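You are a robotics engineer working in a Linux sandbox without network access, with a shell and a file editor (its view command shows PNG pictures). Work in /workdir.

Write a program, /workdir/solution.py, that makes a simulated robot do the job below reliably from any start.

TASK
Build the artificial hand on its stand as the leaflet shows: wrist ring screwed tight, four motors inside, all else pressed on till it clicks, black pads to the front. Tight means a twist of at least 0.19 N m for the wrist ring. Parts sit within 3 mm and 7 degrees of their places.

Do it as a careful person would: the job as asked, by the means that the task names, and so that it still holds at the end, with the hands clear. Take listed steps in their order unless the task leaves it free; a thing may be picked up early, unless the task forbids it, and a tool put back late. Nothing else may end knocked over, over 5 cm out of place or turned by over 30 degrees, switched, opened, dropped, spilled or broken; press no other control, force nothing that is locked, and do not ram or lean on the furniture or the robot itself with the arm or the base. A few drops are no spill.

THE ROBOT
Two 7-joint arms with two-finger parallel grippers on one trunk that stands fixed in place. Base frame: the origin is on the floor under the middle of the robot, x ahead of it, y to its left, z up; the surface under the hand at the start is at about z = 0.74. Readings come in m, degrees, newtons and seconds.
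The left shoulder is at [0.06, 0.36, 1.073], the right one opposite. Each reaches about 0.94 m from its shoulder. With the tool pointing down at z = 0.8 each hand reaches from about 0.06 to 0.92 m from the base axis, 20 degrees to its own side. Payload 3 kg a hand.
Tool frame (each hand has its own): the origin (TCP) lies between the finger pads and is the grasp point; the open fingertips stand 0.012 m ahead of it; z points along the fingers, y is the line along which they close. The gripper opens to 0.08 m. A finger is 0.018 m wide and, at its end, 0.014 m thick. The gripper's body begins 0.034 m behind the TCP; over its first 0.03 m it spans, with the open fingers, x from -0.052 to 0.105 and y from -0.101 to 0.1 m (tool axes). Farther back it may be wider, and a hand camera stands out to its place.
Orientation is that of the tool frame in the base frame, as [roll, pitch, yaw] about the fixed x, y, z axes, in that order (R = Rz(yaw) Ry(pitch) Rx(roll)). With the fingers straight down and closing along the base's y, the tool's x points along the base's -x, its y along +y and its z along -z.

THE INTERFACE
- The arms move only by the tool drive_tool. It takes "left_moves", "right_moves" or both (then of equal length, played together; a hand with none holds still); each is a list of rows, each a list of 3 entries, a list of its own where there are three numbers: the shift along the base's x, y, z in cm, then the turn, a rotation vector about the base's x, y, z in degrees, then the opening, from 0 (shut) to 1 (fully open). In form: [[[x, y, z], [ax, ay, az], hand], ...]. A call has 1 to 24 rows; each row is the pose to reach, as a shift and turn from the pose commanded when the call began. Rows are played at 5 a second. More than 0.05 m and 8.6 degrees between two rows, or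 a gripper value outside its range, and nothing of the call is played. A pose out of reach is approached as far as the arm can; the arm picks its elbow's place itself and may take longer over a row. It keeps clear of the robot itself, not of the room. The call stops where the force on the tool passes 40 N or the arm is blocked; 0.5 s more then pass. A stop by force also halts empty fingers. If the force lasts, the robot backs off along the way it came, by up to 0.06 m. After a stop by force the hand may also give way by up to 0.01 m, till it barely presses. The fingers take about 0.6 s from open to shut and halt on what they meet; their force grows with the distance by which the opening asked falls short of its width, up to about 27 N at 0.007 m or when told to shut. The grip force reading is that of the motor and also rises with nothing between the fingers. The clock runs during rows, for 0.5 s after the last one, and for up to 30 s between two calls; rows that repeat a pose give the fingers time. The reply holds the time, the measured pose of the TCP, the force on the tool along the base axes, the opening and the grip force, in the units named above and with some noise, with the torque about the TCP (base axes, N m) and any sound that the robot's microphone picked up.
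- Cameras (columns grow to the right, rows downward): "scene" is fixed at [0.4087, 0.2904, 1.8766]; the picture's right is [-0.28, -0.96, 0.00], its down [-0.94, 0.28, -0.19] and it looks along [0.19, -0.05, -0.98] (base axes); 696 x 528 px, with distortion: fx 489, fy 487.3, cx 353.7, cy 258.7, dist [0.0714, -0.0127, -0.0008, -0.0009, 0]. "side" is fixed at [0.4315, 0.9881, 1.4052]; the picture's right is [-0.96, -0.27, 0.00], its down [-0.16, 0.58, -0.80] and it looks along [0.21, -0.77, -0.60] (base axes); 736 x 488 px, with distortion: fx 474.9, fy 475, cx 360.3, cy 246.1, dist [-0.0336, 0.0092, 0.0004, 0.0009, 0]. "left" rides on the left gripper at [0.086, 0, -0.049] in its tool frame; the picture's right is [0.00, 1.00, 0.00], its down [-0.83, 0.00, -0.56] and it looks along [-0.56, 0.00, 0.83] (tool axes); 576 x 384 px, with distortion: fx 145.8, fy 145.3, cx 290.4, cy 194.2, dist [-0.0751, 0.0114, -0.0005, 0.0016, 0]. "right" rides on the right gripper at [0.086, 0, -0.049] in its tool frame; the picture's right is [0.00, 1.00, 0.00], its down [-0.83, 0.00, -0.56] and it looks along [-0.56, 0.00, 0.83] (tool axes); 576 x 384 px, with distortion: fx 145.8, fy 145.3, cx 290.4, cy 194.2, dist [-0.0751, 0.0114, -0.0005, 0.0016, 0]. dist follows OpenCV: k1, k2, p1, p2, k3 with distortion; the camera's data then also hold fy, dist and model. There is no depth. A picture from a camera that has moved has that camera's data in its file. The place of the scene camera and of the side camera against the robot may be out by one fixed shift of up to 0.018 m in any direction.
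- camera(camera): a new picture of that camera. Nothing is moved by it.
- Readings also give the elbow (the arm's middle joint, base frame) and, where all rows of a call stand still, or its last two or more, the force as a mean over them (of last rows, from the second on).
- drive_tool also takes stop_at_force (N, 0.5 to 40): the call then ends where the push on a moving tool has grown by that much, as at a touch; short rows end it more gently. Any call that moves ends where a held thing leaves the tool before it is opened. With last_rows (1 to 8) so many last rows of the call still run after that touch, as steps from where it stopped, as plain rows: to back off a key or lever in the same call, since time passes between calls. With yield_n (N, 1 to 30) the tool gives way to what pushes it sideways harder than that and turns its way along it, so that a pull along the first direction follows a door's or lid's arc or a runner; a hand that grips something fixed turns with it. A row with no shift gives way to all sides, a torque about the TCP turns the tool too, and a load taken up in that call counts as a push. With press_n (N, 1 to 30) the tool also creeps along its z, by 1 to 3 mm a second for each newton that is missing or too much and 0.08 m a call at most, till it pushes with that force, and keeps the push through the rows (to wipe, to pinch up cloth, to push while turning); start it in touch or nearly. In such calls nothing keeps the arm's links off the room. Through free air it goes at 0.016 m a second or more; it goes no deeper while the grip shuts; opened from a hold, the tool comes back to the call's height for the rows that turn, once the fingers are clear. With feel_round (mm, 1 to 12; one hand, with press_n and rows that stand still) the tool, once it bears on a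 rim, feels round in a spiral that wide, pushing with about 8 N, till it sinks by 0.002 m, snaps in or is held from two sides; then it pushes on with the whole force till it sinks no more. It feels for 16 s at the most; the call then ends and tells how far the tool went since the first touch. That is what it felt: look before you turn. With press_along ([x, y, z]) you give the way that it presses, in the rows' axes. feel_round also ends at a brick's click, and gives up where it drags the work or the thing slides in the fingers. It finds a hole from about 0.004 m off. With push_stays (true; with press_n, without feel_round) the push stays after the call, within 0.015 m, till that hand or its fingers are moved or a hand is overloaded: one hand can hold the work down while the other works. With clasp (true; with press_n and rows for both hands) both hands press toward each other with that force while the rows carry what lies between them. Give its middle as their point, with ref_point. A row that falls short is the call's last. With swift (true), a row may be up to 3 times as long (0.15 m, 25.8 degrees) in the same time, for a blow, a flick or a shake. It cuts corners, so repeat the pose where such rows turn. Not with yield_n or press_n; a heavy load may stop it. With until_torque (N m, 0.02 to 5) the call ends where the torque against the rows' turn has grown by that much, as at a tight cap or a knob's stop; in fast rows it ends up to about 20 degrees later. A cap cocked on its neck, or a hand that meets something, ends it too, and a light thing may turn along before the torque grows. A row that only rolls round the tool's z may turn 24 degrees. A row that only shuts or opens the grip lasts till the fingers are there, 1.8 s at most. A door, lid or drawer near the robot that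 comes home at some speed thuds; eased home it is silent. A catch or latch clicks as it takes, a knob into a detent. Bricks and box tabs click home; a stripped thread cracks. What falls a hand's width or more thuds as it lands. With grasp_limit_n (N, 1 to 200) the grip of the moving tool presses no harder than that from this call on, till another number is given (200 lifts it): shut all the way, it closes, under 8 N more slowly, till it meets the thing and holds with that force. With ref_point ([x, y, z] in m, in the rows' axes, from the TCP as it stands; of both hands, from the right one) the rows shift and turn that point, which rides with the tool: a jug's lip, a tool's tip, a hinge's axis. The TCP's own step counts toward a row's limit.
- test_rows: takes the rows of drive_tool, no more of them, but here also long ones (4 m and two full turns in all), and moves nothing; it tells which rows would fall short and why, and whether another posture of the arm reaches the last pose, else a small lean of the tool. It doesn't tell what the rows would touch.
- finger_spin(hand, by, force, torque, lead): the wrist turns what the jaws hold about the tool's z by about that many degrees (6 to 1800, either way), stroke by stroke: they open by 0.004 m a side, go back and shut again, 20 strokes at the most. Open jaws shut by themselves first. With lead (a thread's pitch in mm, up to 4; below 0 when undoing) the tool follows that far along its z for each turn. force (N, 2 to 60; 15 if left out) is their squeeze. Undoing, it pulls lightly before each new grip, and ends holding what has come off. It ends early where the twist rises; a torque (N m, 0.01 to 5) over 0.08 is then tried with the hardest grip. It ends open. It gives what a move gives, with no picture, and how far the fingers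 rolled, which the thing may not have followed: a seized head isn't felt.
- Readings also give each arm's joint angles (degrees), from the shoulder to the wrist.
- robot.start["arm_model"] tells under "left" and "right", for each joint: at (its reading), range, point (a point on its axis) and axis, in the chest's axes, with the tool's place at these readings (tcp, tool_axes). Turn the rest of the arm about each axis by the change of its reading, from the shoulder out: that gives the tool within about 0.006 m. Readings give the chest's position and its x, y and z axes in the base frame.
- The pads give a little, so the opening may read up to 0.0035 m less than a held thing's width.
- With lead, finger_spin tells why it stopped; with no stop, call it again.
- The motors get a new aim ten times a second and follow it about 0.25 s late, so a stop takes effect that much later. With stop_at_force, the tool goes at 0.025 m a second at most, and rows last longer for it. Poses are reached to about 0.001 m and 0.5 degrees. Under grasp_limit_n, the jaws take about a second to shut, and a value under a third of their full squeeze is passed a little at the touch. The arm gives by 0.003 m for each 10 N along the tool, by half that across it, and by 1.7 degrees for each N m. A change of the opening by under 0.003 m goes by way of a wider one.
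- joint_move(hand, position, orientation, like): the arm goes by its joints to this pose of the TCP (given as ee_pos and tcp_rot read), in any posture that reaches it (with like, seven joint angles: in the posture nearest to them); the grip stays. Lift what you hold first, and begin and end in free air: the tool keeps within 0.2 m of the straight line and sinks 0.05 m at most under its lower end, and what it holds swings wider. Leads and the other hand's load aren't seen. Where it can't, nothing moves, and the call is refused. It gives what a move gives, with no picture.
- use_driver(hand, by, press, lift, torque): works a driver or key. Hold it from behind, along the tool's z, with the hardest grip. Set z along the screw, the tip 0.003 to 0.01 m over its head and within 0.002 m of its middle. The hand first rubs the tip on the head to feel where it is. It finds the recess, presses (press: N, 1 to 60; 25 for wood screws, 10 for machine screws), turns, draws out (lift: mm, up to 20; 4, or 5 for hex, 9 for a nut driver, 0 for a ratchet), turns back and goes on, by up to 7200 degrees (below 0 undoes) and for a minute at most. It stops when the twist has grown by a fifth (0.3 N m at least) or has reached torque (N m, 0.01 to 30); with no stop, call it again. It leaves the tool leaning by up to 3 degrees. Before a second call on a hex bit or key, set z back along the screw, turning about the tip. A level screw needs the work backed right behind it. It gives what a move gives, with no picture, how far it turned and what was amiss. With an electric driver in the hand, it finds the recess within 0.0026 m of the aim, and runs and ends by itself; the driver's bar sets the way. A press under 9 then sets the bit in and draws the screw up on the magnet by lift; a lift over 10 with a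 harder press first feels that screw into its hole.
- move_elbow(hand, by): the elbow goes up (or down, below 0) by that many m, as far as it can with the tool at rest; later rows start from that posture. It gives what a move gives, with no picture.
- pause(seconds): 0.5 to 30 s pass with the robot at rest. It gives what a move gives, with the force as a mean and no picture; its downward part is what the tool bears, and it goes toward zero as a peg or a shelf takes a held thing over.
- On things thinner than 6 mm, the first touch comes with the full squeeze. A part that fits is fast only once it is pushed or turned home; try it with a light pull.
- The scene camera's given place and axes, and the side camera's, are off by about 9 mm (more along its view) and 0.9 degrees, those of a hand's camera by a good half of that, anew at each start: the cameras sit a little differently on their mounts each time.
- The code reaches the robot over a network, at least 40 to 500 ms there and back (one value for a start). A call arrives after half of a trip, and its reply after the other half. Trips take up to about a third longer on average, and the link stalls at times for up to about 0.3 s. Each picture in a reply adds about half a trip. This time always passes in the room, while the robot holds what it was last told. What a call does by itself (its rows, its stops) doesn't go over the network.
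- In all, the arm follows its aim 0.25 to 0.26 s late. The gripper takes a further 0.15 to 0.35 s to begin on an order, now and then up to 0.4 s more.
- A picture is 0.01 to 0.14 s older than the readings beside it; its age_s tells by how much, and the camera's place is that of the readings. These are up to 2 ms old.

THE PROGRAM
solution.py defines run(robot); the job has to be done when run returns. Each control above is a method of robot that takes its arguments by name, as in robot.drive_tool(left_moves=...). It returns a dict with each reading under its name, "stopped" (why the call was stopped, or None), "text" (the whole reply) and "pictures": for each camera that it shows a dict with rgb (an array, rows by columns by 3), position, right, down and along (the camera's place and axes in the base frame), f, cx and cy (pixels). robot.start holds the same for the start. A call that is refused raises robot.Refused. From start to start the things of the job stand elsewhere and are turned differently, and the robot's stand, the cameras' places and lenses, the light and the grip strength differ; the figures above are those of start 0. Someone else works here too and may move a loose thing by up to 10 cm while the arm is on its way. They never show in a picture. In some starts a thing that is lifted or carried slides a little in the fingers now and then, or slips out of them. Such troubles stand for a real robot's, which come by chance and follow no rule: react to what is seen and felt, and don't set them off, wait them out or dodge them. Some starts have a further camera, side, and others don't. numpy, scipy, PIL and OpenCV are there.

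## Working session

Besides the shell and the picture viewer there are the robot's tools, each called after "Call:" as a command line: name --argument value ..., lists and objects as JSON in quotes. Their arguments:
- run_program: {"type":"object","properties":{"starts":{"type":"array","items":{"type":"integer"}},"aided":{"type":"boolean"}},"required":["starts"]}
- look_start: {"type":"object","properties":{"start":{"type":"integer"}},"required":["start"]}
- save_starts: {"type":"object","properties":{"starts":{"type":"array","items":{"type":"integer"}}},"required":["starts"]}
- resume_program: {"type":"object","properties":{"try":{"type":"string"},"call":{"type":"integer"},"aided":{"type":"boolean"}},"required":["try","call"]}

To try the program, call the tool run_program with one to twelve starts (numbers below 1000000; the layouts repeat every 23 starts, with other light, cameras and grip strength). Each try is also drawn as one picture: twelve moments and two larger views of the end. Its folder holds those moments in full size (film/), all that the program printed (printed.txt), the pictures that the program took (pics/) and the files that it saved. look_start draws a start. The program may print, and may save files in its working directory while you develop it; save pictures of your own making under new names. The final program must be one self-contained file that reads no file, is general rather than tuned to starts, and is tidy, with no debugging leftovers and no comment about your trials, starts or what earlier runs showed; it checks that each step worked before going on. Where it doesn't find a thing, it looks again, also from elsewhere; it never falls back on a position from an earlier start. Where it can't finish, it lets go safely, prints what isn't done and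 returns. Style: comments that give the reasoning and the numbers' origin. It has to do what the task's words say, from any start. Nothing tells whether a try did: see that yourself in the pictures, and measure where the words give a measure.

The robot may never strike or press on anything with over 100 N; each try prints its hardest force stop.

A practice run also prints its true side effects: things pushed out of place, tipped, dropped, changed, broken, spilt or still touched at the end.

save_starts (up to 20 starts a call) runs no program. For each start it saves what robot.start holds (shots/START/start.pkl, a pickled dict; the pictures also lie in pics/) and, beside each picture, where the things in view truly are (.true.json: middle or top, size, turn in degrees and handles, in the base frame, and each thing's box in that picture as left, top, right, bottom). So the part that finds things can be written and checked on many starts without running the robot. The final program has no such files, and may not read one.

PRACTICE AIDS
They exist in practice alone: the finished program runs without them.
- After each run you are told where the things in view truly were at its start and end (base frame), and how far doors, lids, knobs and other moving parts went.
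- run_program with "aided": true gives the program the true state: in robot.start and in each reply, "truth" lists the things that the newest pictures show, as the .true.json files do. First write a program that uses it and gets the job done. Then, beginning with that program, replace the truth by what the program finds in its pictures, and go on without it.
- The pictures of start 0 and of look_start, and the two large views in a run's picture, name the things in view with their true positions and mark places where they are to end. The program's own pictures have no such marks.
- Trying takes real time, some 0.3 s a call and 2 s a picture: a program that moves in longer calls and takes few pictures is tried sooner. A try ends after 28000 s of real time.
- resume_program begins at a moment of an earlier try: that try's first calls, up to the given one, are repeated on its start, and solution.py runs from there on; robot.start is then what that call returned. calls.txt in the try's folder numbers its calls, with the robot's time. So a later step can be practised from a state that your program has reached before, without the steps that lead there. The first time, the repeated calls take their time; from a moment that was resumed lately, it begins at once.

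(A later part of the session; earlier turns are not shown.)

```bash
cd /workdir; cat src/55_scene.py; sed -n 1,260p src/60_planning.py
```

```text
def find_leaflet(points, bare):
    """The leaflet is the one tall thing: a leaning plane full of features, over a strip that hides the table."""
    points = points[(points[:, 2] > TABLE + 0.03) & (look_up(room_around(~bare), points) < 0.12)]
    best, random = [], np.random.default_rng(0)
    for _ in range(600 * (len(points) >= 3)):
        a, b, c = random.choice(points, 3, replace=False)
        normal = unit(np.cross(b - a, c - a))
        on_plane = points[np.abs((points - a) @ normal) < 4 * MM]
        if 0.25 < abs(normal[2]) < 0.75 and len(on_plane) > len(best):
            best = on_plane
    if len(best) < 20:
        raise Trouble('the leaflet was not found')
    middle = np.median(best, 0)
    normal = np.linalg.svd(best - best.mean(0))[2][2]
    normal *= np.sign(normal[2])
    lean = normal[2] / np.hypot(*normal[:2])  # how far it goes back for each metre of height
    pose = shift(*best.mean(0)[:2], TABLE) @ about('z', np.degrees(np.arctan2(-normal[1], -normal[0])))
    pose = pose @ shift(-lean * (best[:, 2].mean() - TABLE), 0, 0)
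    along = carry(inverse(pose), middle[None])[0, 1] + np.arange(0, 0.45, CELL)[:, None] * [-1, 1]
    ends = [line[np.argmax(look_up(bare, carry(pose, np.c_[0 * line + 0.012, line, 0 * line])) | (line == line[-1]))]
            for line in along.T]
    height = 300  # mm; its top is out of the hand cameras' sight, and the scene camera shows it lower
    corners = [(x, y / MM + np.sign(y) * 4, z) for y in ends for x, z in ((-3, 0), (lean * height - 3, height), (250, 0))]
    return Thing(Kind('leaflet', Shape([('any', corners)]), rests=np.eye(4)[None]), pose)


@functools.lru_cache(maxsize=100)
def roof(shape, pose_bytes):
    """The heights of a thing's top in cells of 1 mm, and the window of the map that they fill."""
    pose = np.frombuffer(pose_bytes).reshape(4, 4)
    corners = (carry(pose, shape.corners)[:, :2] - ORIGIN) / MM
    first, last = np.clip([corners.min(0), corners.max(0) + 1], [[0], [1]], [EXTENT / MM - 1, EXTENT / MM]).astype(int)
    x, y = np.meshgrid(*(start + (np.arange(a, b) + 0.5) * MM for start, a, b in zip(ORIGIN, first, last)), indexing='ij')
    far = 100  # rays from this high are as good as parallel
    eye, ground = (carry(inverse(pose), points) for points in (
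        np.array([[x.mean(), y.mean(), TABLE + far]]), np.stack([x, y, 0 * x + TABLE], -1).reshape(-1, 3)))
    heights = TABLE + far * (1 - np.minimum(shape.cast(eye[0], ground - eye)[1], 1))
    return (slice(first[0], last[0]), slice(first[1], last[1])), heights.reshape(x.shape)


def height_map(floor, things):
    heights = cv2.resize(floor, None, fx=CELL / MM, fy=CELL / MM, interpolation=cv2.INTER_NEAREST)
    for thing in things:
        window, top = roof(thing.shape, thing.pose.tobytes())
        heights[window] = np.maximum(heights[window], top)
    return heights


class Scene:
    """What is known of the table: its maps, and the things on it."""

    def __init__(self):
        self.things = []
        self.suspected = []  # where a part that slipped out may have landed, and where the hand has met something
        self.floor = FLAT
        self.beyond = self.top = None  # maps of what lies beyond the table's top, and of that top

    def of_kind(self, name):
        return [thing for thing in self.things if thing.kind.name == name]

    @property
    def loose(self):
        return [thing for thing in self.things if thing.loose]

    def others(self, thing):
        return [other for other in self.things if other is not thing]

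    def missing(self):
        lacking = {kind: kind.count - len(self.of_kind(name)) for name, kind in KINDS.items()}
        return {kind: count for kind, count in lacking.items() if count}

    def evidence(self, views, left_out=None):
        items = [Evidence(view) for view in views]
        for item in items:
            item.set_background(self.beyond)
            for thing in self.others(left_out):
                item.account_for(thing)
        return items

    def take_stock(self, cameras, views):
        """Calibrates the cameras, maps the table and finds the things, all from one round of pictures."""
        points = calibrate_on_features(cameras, views)
        for camera in cameras:
            learn_table_colour(camera, [view for view in views if view.camera is camera])
        bare = chart_bare_table([Evidence(view) for view in views])[0]
        # Where a disc wider than the stand fits without showing the table, there is floor or furniture.
        self.beyond = room_around(room_around(~bare) <= 0.066) < 0.07
        self.things = [find_leaflet(points, bare)]
        self.search(views)
        self.calibrate(cameras)
        # Telling a part's front from its back takes the finer calibration, so the parts are found anew.
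        self.things = [thing for thing in self.things if not thing.kind.holds]
        self.chart_floor(self.search(views))

    def calibrate(self, cameras):
        things = [thing for thing in self.things if thing.views]
        calibrate_on_things(cameras, things)
        for thing in things:
            settle(thing, self.others(thing))

    def chart_floor(self, evidence):
        """Maps the low clutter. Racks are 12 mm high, and their pegs 21 mm."""
        bare, shown = chart_bare_table(evidence)
        apart = room_around(height_map(FLAT, self.things)[::2, ::2] < TABLE + MM) > 4 * MM
        shown &= apart
        bare = bare[tuple(ndimage.distance_transform_edt(~shown, return_distances=False, return_indices=True))]
        bare = room_around(room_around(~bare) <= 6 * MM) > 6 * MM  # thinner marks are shadows
        labels = ndimage.label(bare)[0]
        table = cv2.convexHull(np.argwhere(labels == np.bincount(labels[labels > 0]).argmax())[:, ::-1].astype(np.int32))
        self.top = cv2.fillConvexPoly(np.zeros(bare.shape, np.uint8), table, 1).astype(bool)
        labels = ndimage.label(~bare & (room_around(self.top) > 8 * MM))[0]
        # A patch at the foot of a part is its shadow, unless it is half as large as a rack (80 square cm).
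        shadows = (np.bincount(labels.ravel()) * CELL ** 2 < 40e-4) & np.isin(np.arange(labels.max() + 1), labels[~apart])
        clutter = (labels > 0) & ~shadows[labels]
        self.floor = (FLAT + 12 * MM * clutter + 9 * MM * (room_around(clutter) > 15 * MM)).astype(np.float32)

    def search(self, views):
        """Looks in fresh pictures for whatever is missing; large things first, as they could hold small ones."""
        evidence = self.evidence(views)
        guesses = [Guess(thing.kind, thing.pose, near, self.things) for thing in self.suspected
                   if thing.kind in self.missing() and (near := nearest(evidence, thing.middle, 7))]
        best = max(guesses, key=Guess.merit, default=None)
        if best and best.merit() > SURE:
            self.things.append(Thing(best.kind, best.pose, best.views))
            return self.search(views)
        for _, kinds in itertools.groupby(KINDS.values(), lambda kind: kind.colour):
            wanted = {kind: self.missing().get(kind, 0) for kind in kinds}
            if any(wanted.values()):
                found = find_things(evidence, wanted, self.things, ~self.beyond)
                kept = [thing for thing in self.things if not any(displaces(other, thing) for other in found)]
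                displaced, self.things = len(kept) < len(self.things), kept + found
                if displaced:
                    return self.search(views)
        return evidence

    def face_stand(self, stand):
        """The stand is round but for its peg and its label, so its front is where the label's outline fits."""
        poses = stand.pose @ about('z', np.arange(0, 360, 4))
        stand.pose = max((fit_outline(Shape([LABEL]), pose, stand.views, self.things, (0,) * 6, (2,)) for pose in poses),
                         key=lambda result: result[1])[0]
        stand.doubtful = False
        settle(stand, self.others(stand))

    def drop_moved(self, views):
        """Forgets the loose parts in whose place a picture shows the bare table, and returns them."""
        evidence, moved = self.evidence(views), []
        for thing in self.loose:
            results = [item.gain(thing.kind, thing.pose[None], afresh=True)[:, 0] for item in evidence]
            if any(gain / (area + 40) < -0.35 for gain, area in results):
                self.things.remove(thing)
                moved.append(thing)
        return moved
# ------------------------------------------------------------------------------------------
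# Planning. Everything is treated as solid down to the table, so that where the hand fits, it
# can also come and go straight from above.
# ------------------------------------------------------------------------------------------

# Margins in mm round the fingers and round the rest of the hand, and what it costs to have no more.
GRADES = ((1, 1, 5), (2, 2, 2), (4, 4, 0.7), (4, 12, 0))
FULL_STRETCH = 0.716
STEEPEST = 61  # the tool's lean, beyond which the wrist comes near the table
HEADROOM = 15 * MM  # over what the hand passes; a part may slide down a little on the way
BACK = shift(0, 0, -0.045)  # along the tool's axis, far enough to get the fingers out from under a part's overhang
NEIGHBOURHOOD = 0.16  # the gripper's body is 0.2 m wide; a part farther off than this isn't in its way
NO_WAY_ON = 40  # the cost of setting a part down where its next move can't start from
# Where no square grip is to be had, the hand comes askew, and the closing fingers turn and tip the part into line.
SKEWS = list(itertools.product((0, -15, 15, -30, 30, -40, 40), (0, -8, 8, -14, 14, -24, 24, -36, 36)))[1:]
FINGERTIP_TURNS = np.array([tool_pose((0, 0, 0), heading, tilt) for heading in range(0, 360, 30) for tilt in (0, 20, 40, 55)])


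def askew(tools, turn, tip):
    """Tool poses turned about the vertical and tipped about their own x, both through the TCP."""
    return frame((about('z', turn) @ tools @ about('x', tip))[..., :3, :3], tools[..., :3, 3])


class Room:
    """The heights of all that the hand must keep clear of."""

    def __init__(self, floor, things):
        self.maps = {0: height_map(floor, things)}

    def widened(self, margin):
        """The map with everything wider by `margin` mm; squares and crosses by turns come close to a disc."""
        known = max(key for key in self.maps if key <= margin)
        heights = self.maps[known]
        for step in range(known, margin):
            heights = cv2.dilate(heights, cv2.getStructuringElement((cv2.MORPH_RECT, cv2.MORPH_CROSS)[step % 2], (3, 3)))
        self.maps[margin] = heights
        return heights

    def coarse(self):
        """Maps in cells of 8 mm with everything wider by 60 mm, and by 92 mm."""
        return [cv2.dilate(self.widened(12)[::8, ::8].copy(), cv2.getStructuringElement(cv2.MORPH_ELLIPSE, (size, size)))
                for size in (13, 21)]

    def lift(self, tools, points, margin):
        """By how much each tool pose is too low for points that ride with it."""
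        points = carry(tools.astype(np.float32), points.astype(np.float32))
        return (look_up(self.widened(margin), points) - points[..., 2]).max(-1)

    def shortfall(self, tools):
        """By how much each tool pose must be raised for the open hand to hover there."""
        return np.maximum(self.lift(tools, np.vstack([BODY, finger_points(WIDEST)]), 12) + HEADROOM, 0)

    def bumps(self, thing, poses):
        """Whether a part would run into something in other poses. What it seems to touch already doesn't count."""
        lifts = self.lift(np.concatenate([thing.pose[None], poses]), thing.kind.skin[0], 1)
        return lifts[1:] > max(lifts[0], 0) + 2 * MM

    def forearm_lift(self, arm, joints):
        """By how much the forearm and the wrist, 60 mm in radius, are too low: as they are, and if the elbow drifts aside."""
        _, points, axes = arm.chain(joints)
        spine = points[:, 3, None] + np.linspace(0.3, 1, 7)[:, None] * (points[:, 5] - points[:, 3])[:, None]
        spine = np.concatenate([spine, points[:, 6, None], points[:, 5, None] + [[-0.04], [0.04]] * axes[:, 5, None]], 1)
        return [(look_up(chart, spine) + 0.06 - spine[..., 2]).max(1) for chart in self.coarse]

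    def rate(self, tools, widths, spans):
        """The cost of gripping or letting go at each tool pose (endless: no room), and how wide to open."""
        costs, openings, alive = np.full(len(tools), np.inf), np.zeros(len(tools)), np.arange(len(tools))
        for fingers, body, cost in GRADES:
            # Fingers that lean sideways need more room to come down past the part.
            opening = np.minimum(spans + 2 * (fingers + 2) * MM + 0.05 * np.abs(tools[:, 2, 1]), WIDEST)
            for gap in (opening, widths):
                alive = alive[self.lift(tools[alive], finger_points(gap[alive]), fingers) < -2 * MM]
            alive = alive[self.lift(tools[alive], BODY, body) < -(2 + body / 2) * MM]
            costs[alive], openings[alive] = cost, opening[alive]
        return costs, openings

    def admits(self, tools, openings):
        """Whether the open hand can come straight down to each tool pose."""
        return np.maximum(self.lift(tools, finger_points(openings), 2), self.lift(tools, BODY, 2)) < 0

    def reach_costs(self, arm, tools, rise=0.045):
        """The cost for an arm to work at each tool pose; it must also be able to rise from there."""
        costs = np.full(len(tools), np.inf)
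        stretch = np.maximum(arm.stretch(tools), arm.stretch(raised(tools, rise)) - 1 * MM)
        near = np.flatnonzero(stretch < FULL_STRETCH)
        if len(near):
            joints, reached = arm.solve(tools[near])
            lift, lift_aside = self.forearm_lift(arm, joints)
            reached &= lift < 0
            roll = (joints[:, 6] - arm.limits[6].mean()) / np.ptp(arm.limits[6]) * 2
            cost = (np.maximum(stretch[near] - 0.69, 0) / 0.02) ** 2 + 0.3 * roll ** 2 + 2 * roll ** 12
            cost += 2 * (joints[:, 1] < np.radians(8))  # with the upper arm upright, the shoulder may flip over
            cost += np.clip(lift_aside / 0.015, 0, 3)
            costs[near[reached]] = cost[reached]
        return costs

    def route(self, arm, goal, opening, load=None, drop=0):
        """Tool poses that lead straight up, and those that lead on over everything to a goal.

        On the second leg the fingers go to `opening`; at its end the arm must be able to sink by `drop`.
        `load` are points of the part in the hand. It is carried low and over the table, so that it comes
        to no harm if it slips out.
        """
        start, turn, routes = arm.pose, arm.turn_to(goal), []
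        points = np.vstack([BODY, *finger_points(np.linspace(arm.width, opening, 3))] if load is None
                           else [BODY, finger_points(arm.width), load])
        # The way bows towards the robot, round what is tall or far. A leaning tool may have to be
        # righted on the way, to keep the wrist from flipping.
        for bow, erect in itertools.product((0, 0.07, 0.14, 0.21), {False, max(lean_of(start), lean_of(goal)) > 15}):
            count = len(blend(start, goal, turn, count=int((distance(start, goal) + 2.5 * bow) / 0.035) + 1, erect=erect))
            fine = np.concatenate([start[None], blend(start, goal, turn, count=4 * count, erect=erect)])
            nearest_x = min(start[0, 3], goal[0, 3], 0.55 if load is None else 0.58)
            fine[:, 0, 3] = np.maximum(fine[:, 0, 3] - bow * np.sin(np.linspace(0, np.pi, len(fine))), nearest_x)
            if load is not None:
                fine[:, 2, 3] = min(start[2, 3], goal[2, 3])
            elif distance(start, goal) > 0.06:  # over any loose part, also one that was moved unseen
                fine[:, 2, 3] = np.maximum(fine[:, 2, 3], TABLE + 0.095)
            needed = fine[:, 2, 3] + np.maximum(self.lift(fine, points, 12) + HEADROOM, 0)
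            rows, heights = fine[::4], ndimage.maximum_filter1d(needed, 7)[::4]
            heights[[0, -1]] = np.maximum(heights[[0, -1]], [start[2, 3], goal[2, 3]])
            apart = np.abs(np.arange(count + 1) - np.arange(count + 1)[:, None])
            for _ in range(2):
                heights = np.minimum(np.maximum.accumulate(heights), np.maximum.accumulate(heights[::-1])[::-1])
                rows[:, 2, 3] = heights = (heights - 0.025 * apart).max(1)
                joints, misses = arm.track(np.concatenate([rows, [raised(goal, -drop)]]))
                lifts = self.forearm_lift(arm, joints)[0]
                heights = heights + np.maximum(lifts[:-1], 0)
                if lifts[:-1].max() < 0:
                    break
            flips = flipped(joints).any() and not flipped(arm.joints)
            if misses[2:].max() < 10 * MM and max(lifts[2:]) < 20 * MM:
                routes.append((count + 200 * rows[:, 2, 3].max() + 100 * flips, rows))
                if not flips and rows[:, 2, 3].max() < max(start[2, 3], goal[2, 3]) + 0.06:
                    break
        if not routes:
            raise Trouble(f'the {arm.side} arm has no way there')
        rows = min(routes, key=lambda route: route[0])[1]
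        # The arm lags behind its aim and would cut the corners, so it is given a row's rest at both.
        up = [blend(start, rows[0], step=0.025), rows[:1]] if distance(start, rows[0]) > 4 * MM else [rows[:0]]
        down = [rows[-1:], blend(rows[-1], goal, step=0.025)] if distance(rows[-1], goal) > 1 * MM else []
        return np.concatenate(up), np.concatenate([rows[1:]] + down)


@functools.cache
def landings(kind):
    """The poses in which a part may be set down, the best first.

    With each come the turns that it needs from there to stand, and the cost of each grip on the bare
    table. Where the hand can't tip it all the way, it is let go leaning, and drops onto its foot.
    """
    leans, grips, bare = np.array([12, -12, 24, -24]), kind.grips, Room(FLAT, [])
    poses = np.concatenate([kind.rests, about('x', leans) @ kind.rests[0], about('y', leans) @ kind.rests[0]])
    poses[:, 2, 3] -= carry(poses, kind.shape.corners)[..., 2].min(1)
    turns = np.r_[0, np.full(len(kind.rests) - 1, 9), np.tile(np.abs(leans) / 30, 2)]
    tools = raised(poses, TABLE)[:, None] @ grips.poses
    costs = np.where(lean_of(tools) < STEEPEST, (lean_of(tools) / 35) ** 2, np.inf)
    for row, poses_of_tool in zip(costs, tools):
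        near = np.isfinite(row)
        row[near] += bare.rate(poses_of_tool[near], grips.widths[near], grips.spans[near])[0]
    linked = np.isfinite(costs[:, None] + costs).any(-1)
    for _ in kind.rests:
        turns = np.minimum(turns, np.where(linked, turns + 1, 9).min(1))
    return [(poses[k], turns[k], costs[k]) for k in np.argsort(turns, kind='stable')]


class Move:
    """A part's way from where it is to a goal, in one hand."""

    def __init__(self, thing, arm, grip, twin, goal, openings, cost):
        self.thing, self.arm, self.grip, self.twin, self.goal, self.cost = thing, arm, grip, twin, goal, cost
        self.pick_opening, self.put_opening = openings
        grips = thing.kind.grips
        self.width, self.span = grips.widths[grip], grips.spans[grip]
        self.gripped = self.held = inverse(grips.poses[grip])  # the part in the tool frame, at first and now
        self.skew = (0, 0)

    @property
    def pick(self):
        return askew(self.thing.pose @ self.twin @ self.thing.kind.grips.poses[self.grip], *self.skew)

    @property
    def put(self):
        return self.goal @ inverse(self.held)


class Shove:
    """A push with shut fingers, from one tool pose to another: against a part's side, or `rolling` it by its top."""

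    def __init__(self, thing, arm, start, end, cost, rolling=False):
        self.thing, self.arm, self.start, self.end, self.cost, self.rolling = thing, arm, start, end, cost, rolling


def cheapest(moves, limit=np.inf):
    return min((move for move in moves if move and move.cost < limit), key=lambda move: move.cost, default=None)


class Planner:
    def __init__(self, scene, arms):
        self.scene, self.arms = scene, arms
        self.working = None  # the arm that is out over the table
        self.shunned = []  # spots where setting a part down went wrong
        self.failures = []  # arms and tool poses with which something went wrong in this step

    def room(self, *left_out):
        return Room(self.scene.floor, [thing for thing in self.scene.things if thing not in left_out])

    def airspace(self):
        """The room for passing over the table, where what is only suspected counts too."""
        return Room(self.scene.floor, self.scene.things + self.scene.suspected)

    def work_costs(self, room, tools, rise=0.045):
        """For each arm, the cost of working at tool poses. What is like a failed attempt comes last."""
        costs = np.array([room.reach_costs(arm, tools, rise) + (lean_of(tools) / 35) ** 2 for arm in self.arms])
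        for arm, tool in self.failures * bool(len(tools)):
            costs[self.arms.index(arm)] += 4 * ((distance(tools, tool) < 0.03) & (angle_between(tools, tool) < 25))
        return costs

    def rate(self, room, kind, poses, wanted=True, steepest=STEEPEST, skew=(0, 0), rise=0.045):
        """Costs by arm, pose of the part and grip, and the openings that go with them."""
        tools, slant = askew(poses[:, None] @ kind.grips.poses, *skew), np.radians(np.hypot(*skew))
        spans = kind.grips.spans / np.cos(slant) + 0.02 * np.tan(slant)  # what is between the fingers is 20 mm deep
        near = np.any([arm.stretch(tools) < FULL_STRETCH for arm in self.arms], 0)
        tried = np.nonzero((lean_of(tools) < steepest) & near & wanted)
        space, openings = np.full(near.shape, np.inf), np.zeros(near.shape)
        space[tried], openings[tried] = room.rate(tools[tried], kind.grips.widths[tried[1]], spans[tried[1]])
        free, costs = np.isfinite(space), np.full((len(self.arms),) + near.shape, np.inf)
        costs[:, free] = space[free] + self.work_costs(room, tools[free], rise)
        return costs, openings

    def picks(self, thing, room, wanted=True, skew=(0, 0)):
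        """Costs of picking a thing up. Where the fingers can't come down past it, they must slide in from behind."""
        poses, grips, itself = thing.pose @ thing.kind.twins, thing.kind.grips.poses, Room(FLAT, [thing])
        costs, openings = self.rate(room, thing.kind, poses, wanted, skew=skew)
        twin, grip = np.nonzero(np.isfinite(costs).any(0))
        tools = askew(poses[twin] @ grips[grip], *skew)
        clash = ~itself.admits(tools, openings[twin, grip])
        if not any(skew):
            costs[:, twin[clash], grip[clash]] += 3
            clash[clash] = ~self.way_behind(thing, room, tools[clash], openings[twin, grip][clash])
        else:  # the part needs room to swing, and the higher finger must not slip over its top
            clash |= room.bumps(thing, shift(0, 0, 8 * MM) @ tools @ inverse(grips[grip]))
            clash |= tools[:, 2, 3] + thing.kind.grips.widths[grip] / 2 * np.abs(tools[:, 2, 1]) > thing.top - 4 * MM
        costs[:, twin[clash], grip[clash]] = np.inf
        return costs, openings

    def way_behind(self, thing, room, tools, openings):
        """Whether the hand can come down behind each tool pose and slide in from there."""
        free = [room.admits(tools @ shift(*share * BACK[:3, 3]), openings) for share in (0.33, 0.67, 1)]
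        return np.all(free, 0) & Room(FLAT, [thing]).admits(tools @ BACK, openings)

    def entry(self, thing, tool, opening):
        """The tool pose, in the frame of a gripping one, that the open hand comes straight down to, and rises from."""
        tools, openings = tool[None], np.array([opening])
        if Room(FLAT, [thing]).admits(tools, openings) or not self.way_behind(thing, self.room(thing), tools, openings):
            return np.eye(4)
        return BACK

    def fits(self, kind, place, room):
        """Costs of putting a part into its place, over those next to it.
```

```bash
cd /workdir; sed -n 260,420p src/60_planning.py; sed -n 1,250p src/70_job.py
```

```text
        """Costs of putting a part into its place, over those next to it.

        The ring is spun about the tool's axis; for the others, 30 degrees of lean still press well.
        """
        rise = max(room.lift(place[None], kind.shape.corners, 12)[0] + HEADROOM, 0.045)
        return self.rate(room, kind, place @ kind.twins, steepest=1 if kind.name == 'wrist ring' else 31, rise=rise)

    def join(self, thing, picks, puts, goals):
        """The cheapest move out of ways to pick a thing up and ways to put it down; None if there is none."""
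        change = np.array([0.5 * (arm is not self.working) for arm in self.arms])
        totals = picks[0].min(1) + puts[0].min(1) + thing.kind.grips.costs + change[:, None]
        arm, grip = np.unravel_index(totals.argmin(), totals.shape)
        if np.isinf(totals[arm, grip]):
            return None
        twin, goal = picks[0][arm, :, grip].argmin(), puts[0][arm, :, grip].argmin()
        return Move(thing, self.arms[arm], grip, thing.kind.twins[twin], goals[goal],
                    (picks[1][twin, grip], puts[1][goal, grip]), totals[arm, grip])

    def direct(self, thing, place):
        room = self.room(thing)
        fits = self.fits(thing.kind, place, room)
        return self.join(thing, self.picks(thing, room, np.isfinite(fits[0]).any((0, 1))), fits, place @ thing.kind.twins)

    def spots(self, thing, room, place, avoided):
        """Free places for a part, well inside the table and clear of the growing hand; the handiest first."""
        cells = grid(10 * CELL, TABLE).reshape(-1, 3)
        space = look_up(room_around(room.widened(0)[::2, ::2] < TABLE + MM), cells) - thing.shape.radius / 1.3
        to_place = np.linalg.norm((cells - place[:3, 3])[:, :2], axis=1)
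        costs = to_place + 0.3 * np.linalg.norm((cells - thing.middle)[:, :2], axis=1) + 4 * np.maximum(0.05 - space, 0)
        costs[(space < 0.012) | (to_place < 0.13) | (look_up(room_around(self.scene.top), cells) < 0.05)] = np.inf
        costs[np.min([arm.stretch(frame(DOWN[:3, :3], cells)) for arm in self.arms], 0) > FULL_STRETCH] = np.inf
        for spot in self.shunned:
            costs += 0.3 * (np.linalg.norm((cells - spot)[:, :2], axis=1) < 0.06)
        for point in avoided:
            costs[np.linalg.norm((cells - point)[:, :2], axis=1) < NEIGHBOURHOOD] = np.inf
        while np.isfinite(costs.min()):
            spot = cells[costs.argmin()]
            costs[np.linalg.norm(cells - spot, axis=1) < 0.035] = np.inf
            yield spot

    def staging(self, thing, place, later, avoided=(), picks=None):
        """A move that sets a part down where it can go to its place from, or can at least be stood up.

        `later` are the things that will be in the way when its turn comes, `avoided` points to keep away from.
        """
        kind, room, then = thing.kind, self.room(thing), Room(self.scene.floor, later)
        picks = picks or self.picks(thing, room)
        fits, best = self.fits(kind, place, then)[0].min(1), None
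        for rest, turns, rest_costs in landings(kind):
            # Of the grips that suit both the part as it is and this way of resting, the best few for each arm.
            costs = picks[0].min(1) + kind.grips.costs + rest_costs
            wanted = (np.isfinite(costs) & (costs <= np.sort(costs)[:, 11:12])).any(0)
            if turns < 1:
                settled, ways_on = kind.rests[0], fits
            else:
                settled, ways_on = rest, np.min([[costs + 5 * fewer] for _, fewer, costs in landings(kind) if fewer < turns], 0)
            good = 0
            for spot in itertools.islice(self.spots(thing, room, place, avoided), 40 * wanted.any()):
                turned = shift(*spot) @ ANY_TURN
                puts = self.rate(room, kind, turned @ rest, wanted)
                if np.isinf(picks[0].min(1) + puts[0].min(1)).all():
                    continue
                onward = self.rate(then, kind, turned @ settled, np.isfinite(ways_on).any(0))[0]
                onward = np.minimum((onward + (ways_on + kind.grips.costs)[:, None]).min((0, 2)), NO_WAY_ON)
                if kind.twins is ANY_TURN and turns < 1:
                    onward[:] = onward.min()
                move = self.join(thing, picks, (puts[0] + onward[:, None] + 5 * turns, puts[1]), turned @ rest)
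                best = move if best is None or move.cost < best.cost - 0.3 else best
                good += move.cost < NO_WAY_ON
                if good == 4:
                    break
            if best and (good or turns < 1):
                break
        return best

    def skewed_staging(self, thing, place, later, avoided=()):
        """The same with the hand askew, by as little as leaves it a fair margin. Tipping a part is riskier than turning it."""
        room, moves = self.room(thing), []
        for turn, tip in SKEWS:
            picks = self.picks(thing, room, skew=(turn, tip))
            moves.append(((picks[0].min(1) + thing.kind.grips.costs).min() + np.hypot(turn / 3, tip) / 6, picks, (turn, tip)))
        for cost, picks, skew in sorted(moves, key=lambda move: move[0]):
            move = self.staging(thing, place, later, avoided, picks) if np.isfinite(cost) else None
            if move:
                move.skew = skew
                return move
        return None

    def roll(self, thing):
        """For a part that no grip suits as it lies: the fingertips bear on its top and draw it over towards its foot."""
        if max(landings(thing.kind), key=lambda landing: (landing[0] @ thing.kind.twins)[:, 2, :3].dot(thing.pose[2, :3]).max())[1] < 9:
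            return None
        room, corners = self.room(thing), carry(thing.pose, thing.shape.corners)
        way = unit(np.cross(thing.pose[:3, 0], [0, 0, 1]))
        way *= -np.sign(way @ thing.pose[:3, 2])
        starts = frame(FINGERTIP_TURNS[:, :3, :3], corners[corners[:, 2] > thing.top - 1.5 * MM].mean(0))
        tips = carry(FINGERTIP_TURNS, finger_points(0))
        starts[:, :3, 3] -= [points[points[:, 2] < points[:, 2].min() + MM].mean(0) for points in tips]
        ends = shift(*0.7 * (thing.top - thing.foot) * way) @ starts  # far enough to turn it by 40 degrees
        costs = np.maximum(*(self.work_costs(room, tools) + room.rate(raised(tools, -3 * MM), *np.zeros((2, len(tools))))[0]
                             for tools in (starts, ends)))
        arm, k = np.unravel_index(costs.argmin(), costs.shape)
        return cheapest([Shove(thing, self.arms[arm], starts[k], ends[k], costs[arm, k], rolling=True)])

    def shove(self, thing, place):
        """For a part that can't be gripped: a push towards a free spot, or to where it can be; None if there is none."""
        room, itself, kind, shoves = self.room(thing), Room(FLAT, [thing]), thing.kind, []
        spot = next(self.spots(thing, room, place, ()), place[:3, 3])
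        points, fingers, inside = carry(thing.pose, thing.shape.wire(5 * MM)), finger_points(0), room_around(self.scene.top)
        turns, length = FINGERTIP_TURNS, np.clip(thing.shape.radius, 0.03, 0.045)
        for way in about('z', np.arange(0, 360, 20))[:, :3, 0]:
            stages = frame(place=np.linspace(0.2, 1, 5)[:, None] * length * way) @ thing.pose
            moved = Thing(kind, stages[-1])
            if room.bumps(thing, stages).any() or look_up(inside, moved.middle) < 0.05:
                continue
            # The fingertips start 8 mm behind the part, as low as they may go all the way.
            behind = thing.middle + way * (((points - thing.middle) @ way).min() - 8 * MM)
            starts = frame(turns[:, :3, :3], behind - way * (carry(turns, fingers[fingers[:, 2] > -9 * MM]) @ way).max(1, keepdims=True))
            paths = frame(place=np.linspace(0, length + 8 * MM, 6)[:, None] * way) @ starts[:, None]
            lifts = np.maximum(room.lift(paths, fingers, 2) + 3 * MM, room.lift(paths, BODY, 4) + 5 * MM).max(1)
            lifts = np.maximum(lifts, np.maximum(itself.lift(starts, np.vstack([fingers, BODY]), 2), itself.lift(paths, BODY, 2).max(1)))
            overlaps = thing.top - carry(starts, fingers)[..., 2].min(1) - lifts
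            paths[..., 2, 3] += lifts[:, None]
            costs = np.maximum(self.work_costs(room, paths[:, 0]), self.work_costs(room, paths[:, -1]))
            costs += np.where(overlaps > 5 * MM, 0.02 / np.abs(overlaps), np.inf)
            arm, k = np.unravel_index(costs.argmin(), costs.shape)
            if np.isfinite(costs[arm, k]):
                prospect = min(self.picks(moved, room)[0].min(), 15) - 4 * way @ unit(spot - thing.middle)
                shoves.append(Shove(thing, self.arms[arm], paths[k, 0], paths[k, -1], costs[arm, k] + prospect))
        return cheapest(shoves)

    def viewpoints(self, point, count, back, height):
        """Arms and tool poses from which the hand cameras see a point from different sides.

        The camera is `back` from it, or farther where the arms fall short, and at least `height` above it.
        """
        room, views = self.airspace(), []
        headings, tilts, farther = np.array([(heading, *way) for heading in range(0, 360, 20)
                                             for way in ((0, 0), (20, 0), (20, 0.06), (35, 0.12))]).T
        tools = np.array([tool_pose(point + [0, 0, height], heading, tilt) for heading, tilt in zip(headings, tilts)])
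        tools[:, :3, 3] -= tools[:, :3, :3] @ [0.086, 0, -0.049]  # the camera's place
        tools[:, :3, 3] -= (back + farther)[:, None] * about('z', headings)[:, :3, 0]
        lifts = room.shortfall(tools)
        tools[:, 2, 3] += lifts
        costs = np.array([room.reach_costs(arm, tools) + 25 * lifts + 60 * farther + (arm is not self.working) for arm in self.arms])
        for _ in range(count):
            arm, k = np.unravel_index(costs.argmin(), costs.shape)
            if np.isfinite(costs[arm, k]):
                views.append((self.arms[arm] is not self.working, self.arms[arm].solve(tools[k:k + 1])[0][0, 6], self.arms[arm], tools[k]))
                costs += 8 * np.maximum(1 - np.abs(wrap(headings - headings[k])) * count / 360, 0)
                costs[:, k] = np.inf
        return [view[2:] for view in sorted(views, key=lambda view: view[:2])]
# ------------------------------------------------------------------------------------------
# Looking and moving
# ------------------------------------------------------------------------------------------

# Tool poses (x, y, heading, tilt) from which the hand cameras see every place within reach from
# several sides: a near row and a far row looking away from the robot, and a row looking back.
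SURVEY = {
    'right': [(0.60, -0.31, -20, 0), (0.60, -0.13, 20, 0), (0.60, 0.05, -20, 0), (0.70, 0.02, -85, -10),
              (0.74, -0.13, -25, 5), (0.74, -0.31, 25, 5),
              (0.76, -0.31, 100, -10), (0.79, -0.26, 160, -20), (0.79, -0.06, 190, -20)],
    'left': [(0.60, 0.62, 20, 0), (0.60, 0.44, -20, 0), (0.60, 0.26, 20, 0), (0.60, 0.10, -20, 0), (0.72, 0.03, 60, -5),
             (0.74, 0.13, 10, 5), (0.74, 0.28, -25, 5), (0.74, 0.44, 25, 5), (0.74, 0.62, -25, 5), (0.76, 0.62, -130, -15),
             (0.79, 0.44, -175, -20), (0.79, 0.26, -160, -20), (0.79, 0.08, -190, -20), (0.77, 0.22, -90, -5)]}
SURVEY_HEIGHT = TABLE + 0.135  # the fingertips pass 48 mm over the tallest part


class Worker:
    """Moves the arms about, one at a time, and keeps the scene up to date."""

    def __init__(self, robot):
        self.link = Link(robot)
        self.arms = [Arm(self.link, side) for side in ('left', 'right')]
        self.cameras = {arm: Camera(arm) for arm in self.arms}
        self.scene = Scene()
        self.planner = Planner(self.scene, self.arms)
        self.out = list(self.arms)  # the arms that aren't parked
        self.move = None  # the move whose part is in the hand
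        self.lost = []  # where parts were last known to be before they went missing
        self.aim = None  # the arm and the tool pose that are to blame if something goes wrong now

    def check(self, reply=None):
        """Raises Trouble if the part is no longer in the hand, or if a call was cut short."""
        move = self.move
        if move and move.arm.width < max(move.width - 6 * MM, move.width / 2):
            # The slip is felt most of a second late, in which the hand goes on by up to 0.12 m.
            way = (move.arm.pose - move.thing.pose)[:2, 3]
            self.lost.append(np.r_[move.arm.pose[:2, 3] - unit(way) * min(np.linalg.norm(way), 0.12), TABLE + 0.02])
            self.scene.suspected += [Thing(move.thing.kind, raised(move.goal, height)) for height in (0, 0.008, 0.018)]
            self.move = self.aim = None
            raise Trouble(f'the {move.thing.kind.name} slipped out')
        if reply and reply['stopped']:
            raise Trouble(reply['stopped'])

    def travel(self, arm, tool, hover, opening=0):
        """Brings a hand to `hover` above a tool pose."""
        goal = raised(tool, hover)
        for other in list(self.out):
            if other is not arm or arm.wound and not self.move:
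                self.park(other)
        self.out, self.planner.working = [arm], arm
        self.follow(arm, goal, opening, 2, hover)
        if distance(arm.pose, goal) > 10 * MM or angle_between(arm.pose, goal) > 4:
            raise Trouble(f'the {arm.side} arm fell short')

    def follow(self, arm, goal, opening, settle=0, drop=0):
        load = self.move and carry(self.move.held, self.move.thing.shape.wire(5 * MM))
        up, onward = self.planner.airspace().route(arm, goal, opening, load, drop)
        if len(up) and opening != arm.opening:  # the fingers may still be among the parts
            self.check(arm.play(up[:-1]))
            up = up[:0]
        arm.opening = opening
        reply = arm.play(np.concatenate([up, onward]), settle)
        self.check()
        if reply['stopped']:
            self.scene.suspected.append(Thing(UNKNOWN, shift(*arm.pose[:3, 3])))
            raise Trouble(reply['stopped'])

    def park(self, arm):
        """High over the table's near corner, out of the other arm's way. Joints that are wound up are unwound."""
        goal = tool_pose((0.58, np.sign(arm.shoulder[1]) * 0.52, TABLE + 0.32), 0, -20)
        try:
            self.follow(arm, goal, arm.opening)
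        except Trouble as trouble:  # a move by joints doesn't see the room, so it must start from high up and near by
            print(f'Taking the {arm.side} arm back another way: {trouble}')
            for place in (np.r_[arm.pose[:2, 3], goal[2, 3]], np.r_[goal[0, 3], arm.pose[1, 3], goal[2, 3]]):
                self.check(arm.go(frame(arm.pose[:3, :3], place), 0.025))
            if arm.pose[2, 3] < goal[2, 3] - 0.05:
                raise
        if arm.wound or distance(arm.pose, goal) > 0.02 or abs(arm.joints[2]) > np.radians(15):
            self.check(self.link.call(
                'joint_move', hand=arm.side, like=np.degrees(arm.solve(goal[None])[0][0]).tolist(), position=goal[:3, 3].tolist(),
                orientation=Rotation.from_matrix(goal[:3, :3]).as_euler('xyz', degrees=True).tolist()))
        self.out.remove(arm)

    def pictures(self, viewpoints):
        views = []
        for arm, tool in viewpoints:
            try:
                self.travel(arm, raised(tool, self.planner.airspace().shortfall(tool)), 0, WIDEST)
                views.append(self.cameras[arm].shoot())
            except Trouble as trouble:
                print(f'A picture is left out: {trouble}')
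        return views

    def survey(self, aside=0):
        return self.pictures((arm, tool_pose((x, y + aside, SURVEY_HEIGHT), *turn))
                             for arm in self.arms[::-1] for x, y, *turn in SURVEY[arm.side])

    def look_at(self, point, count, back=0.1, height=0.08):
        return self.pictures(self.planner.viewpoints(point, count, back, height))

    def notice(self, views):
        self.lost += [thing.middle for thing in self.scene.drop_moved(views)]

    def take_stock(self):
        """Finds the stand and all the parts, and takes a closer look at the stand."""
        cameras = list(self.cameras.values())
        for aside in (0, 0.04, -0.04):
            try:
                views = self.survey(aside)
                self.scene.take_stock(cameras, views)
            except Trouble as trouble:
                print(f'Looking again: {trouble}')
            if self.scene.of_kind('stand'):
                break
        else:
            raise Trouble('the stand was not found')
        self.notice(views)
        stand, = self.scene.of_kind('stand')
        close = self.look_at(stand.middle, 4, 0.14, 0.07)
        stand.views += close
        self.scene.face_stand(stand)
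        self.scene.calibrate(cameras)
        self.notice(close)
        self.scene.search(close)  # from low down, what stands on its plate shows against the table
        self.find_lost()
        self.find_missing()
        return stand

    def find_lost(self):
        """Looks for missing parts near where they were lost."""
        while self.lost:
            spot = self.lost.pop()
            for back in (0.1, 0.2):
                if self.scene.missing():
                    self.search(self.look_at(spot, 4, back, 0.13))
        self.inspect()

    def find_missing(self):
        """Looks for them everywhere."""
        for aside in (0.04, -0.04):
            if self.scene.missing():
                self.search(self.survey(aside))
        self.find_lost()

    def search(self, views):
        self.notice(views)
        self.scene.search(views)

    def inspect(self):
        """Whatever could be taken for something else, or be turned another way, is found anew from close by."""
        count = 0
        while len(doubtful := [thing for thing in self.scene.loose if thing.doubtful]) > count:
            count = len(doubtful)
            doubtful.sort(key=lambda thing: thing.middle[1])
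            views = [view for thing in doubtful for view in self.look_at(thing.middle, 3, 0.09, 0.06)]
            self.scene.things = [thing for thing in self.scene.things if thing not in doubtful]
            self.scene.search(views + list({id(view): view for thing in doubtful for view in thing.views}.values()))
        for thing in self.scene.things:
            thing.doubtful = False


# ------------------------------------------------------------------------------------------
# Handling the parts
# ------------------------------------------------------------------------------------------

TOUCH = 3  # N; the force reading is noisy by about half a newton
STRAIGHT_DOWN = [0, 0, -1]


class Builder(Worker):
    def pick(self, move):
        """Takes the part up, unless a close look shows it so far off that the move must be planned anew."""
        arm, thing, planned, skewed = move.arm, move.thing, move.pick, any(move.skew)
        entry = self.planner.entry(thing, planned, move.pick_opening)
        hover = max(thing.top + 0.024 - (planned @ entry)[2, 3], 0.025)  # the fingertips' corners reach 15 mm past the TCP
        self.aim = arm, planned
        self.travel(arm, planned @ entry, hover, move.pick_opening)
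        self.confirm(thing, self.cameras[arm].shoot())
        if distance(planned, move.pick) > 3 * MM or angle_between(planned, move.pick) > 6:
            return False
        arm.go(raised(move.pick @ entry, hover - 0.008))
        if not arm.go(move.pick @ entry, 0.005, stop_at_force=TOUCH + 1)['stopped'] and entry is BACK:
            arm.go(move.pick, 0.005, stop_at_force=TOUCH + 1)
        gripped = arm.pose[2, 3] < move.pick[2, 3] + 3 * MM
        x, _, z = (inverse(arm.pose) @ move.pick)[:3, 3]  # the arm's own error; along y the fingers centre the part
        if gripped:
            arm.set_fingers(0)
            if skewed:  # the part swings into line once its foot is off the table
                arm.go(raised(arm.pose, 8 * MM), 0.004)
            gripped = abs(arm.width - move.width) < (6 if skewed else 4) * MM
            if skewed and not gripped:
                arm.go(move.pick, 0.004, stop_at_force=TOUCH)
        if not gripped:
            arm.set_fingers(move.pick_opening)
            self.withdraw(arm, entry, hover)
            self.lose(thing)
            raise Trouble(f'the fingers did not close on the {thing.kind.name} as meant')
        move.held = move.gripped = shift(x, 0, z) @ move.held
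        self.scene.things.remove(thing)
        self.move = move
        self.check(arm.go(raised(arm.pose, 0.026), 0.013))  # clear of a rack's pegs
        self.regard_held()
        return True

    def withdraw(self, arm, entry, rise):
        if entry is BACK:
            arm.go(arm.pose @ BACK, 0.015)
        arm.go(raised(arm.pose, rise), 0.015)

    def shove(self, shove):
        arm, thing = shove.arm, shove.thing
        hover = max(thing.top + 0.03 - shove.start[2, 3], 0.03)
        self.aim = arm, shove.start
        self.travel(arm, shove.start, hover)
        arm.go(raised(shove.start, -4 * MM * shove.rolling), 0.004, stop_at_force=TOUCH)
        there = arm.pose[2, 3] < shove.start[2, 3] + 3 * MM
        if there and shove.rolling:
            arm.go(raised(shove.end, (arm.pose - shove.start)[2, 3]), 0.002, press_n=2, press_along=STRAIGHT_DOWN)
        elif there:
            arm.go(shove.end, 0.005, stop_at_force=2 * TOUCH)  # the parts weigh little: more means that it is stuck
            arm.go(shift(*0.008 * unit((shove.start - shove.end)[:3, 3])) @ arm.pose)
        arm.go(raised(arm.pose, hover), 0.02)
        self.planner.failures.append(self.aim)
        self.lose(thing)

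    def lose(self, thing):
        if thing in self.scene.things:
            self.scene.things.remove(thing)
            self.lost.append(thing.middle)

    def confirm(self, thing, view):
        """Checks in a close picture that a part is still where it was and faces that way, and corrects its pose."""
        item, = self.scene.evidence([view], thing)
        steps = itertools.product(*[np.arange(-12, 13, 3) * MM] * 2, [0], [0], [0], np.radians([-15, 0, 15]))
        poses = np.array([moved_about(thing.pose, thing.middle, np.array(step)) for step in steps])
        poses = [thing.pose, *poses[np.argsort(-item.gain(thing.kind, poses, 2)[0])[:5]], *look_alikes(thing, thing.kind)]
        pose, support = refit(item, thing.kind, poses, self.scene.others(thing), reaches=(4, 3, 2, 2),
                              spread=(3, 3, 0, 0, 0, 6))
        before, thing.pose = thing.pose, min(pose @ thing.kind.twins, key=lambda twin: angle_between(twin, thing.pose))
        self.notice([view])
        if support < 0.25 or angle_between(before, thing.pose) > 45 or thing not in self.scene.things:
            self.lose(thing)
            raise Trouble(f'the {thing.kind.name} is not where it was')

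    def regard_held(self):
        """Finds how far the part has slid between the pads.

        One picture can't tell a slide down from one sideways, so it is taken to have followed its weight.
        """
```

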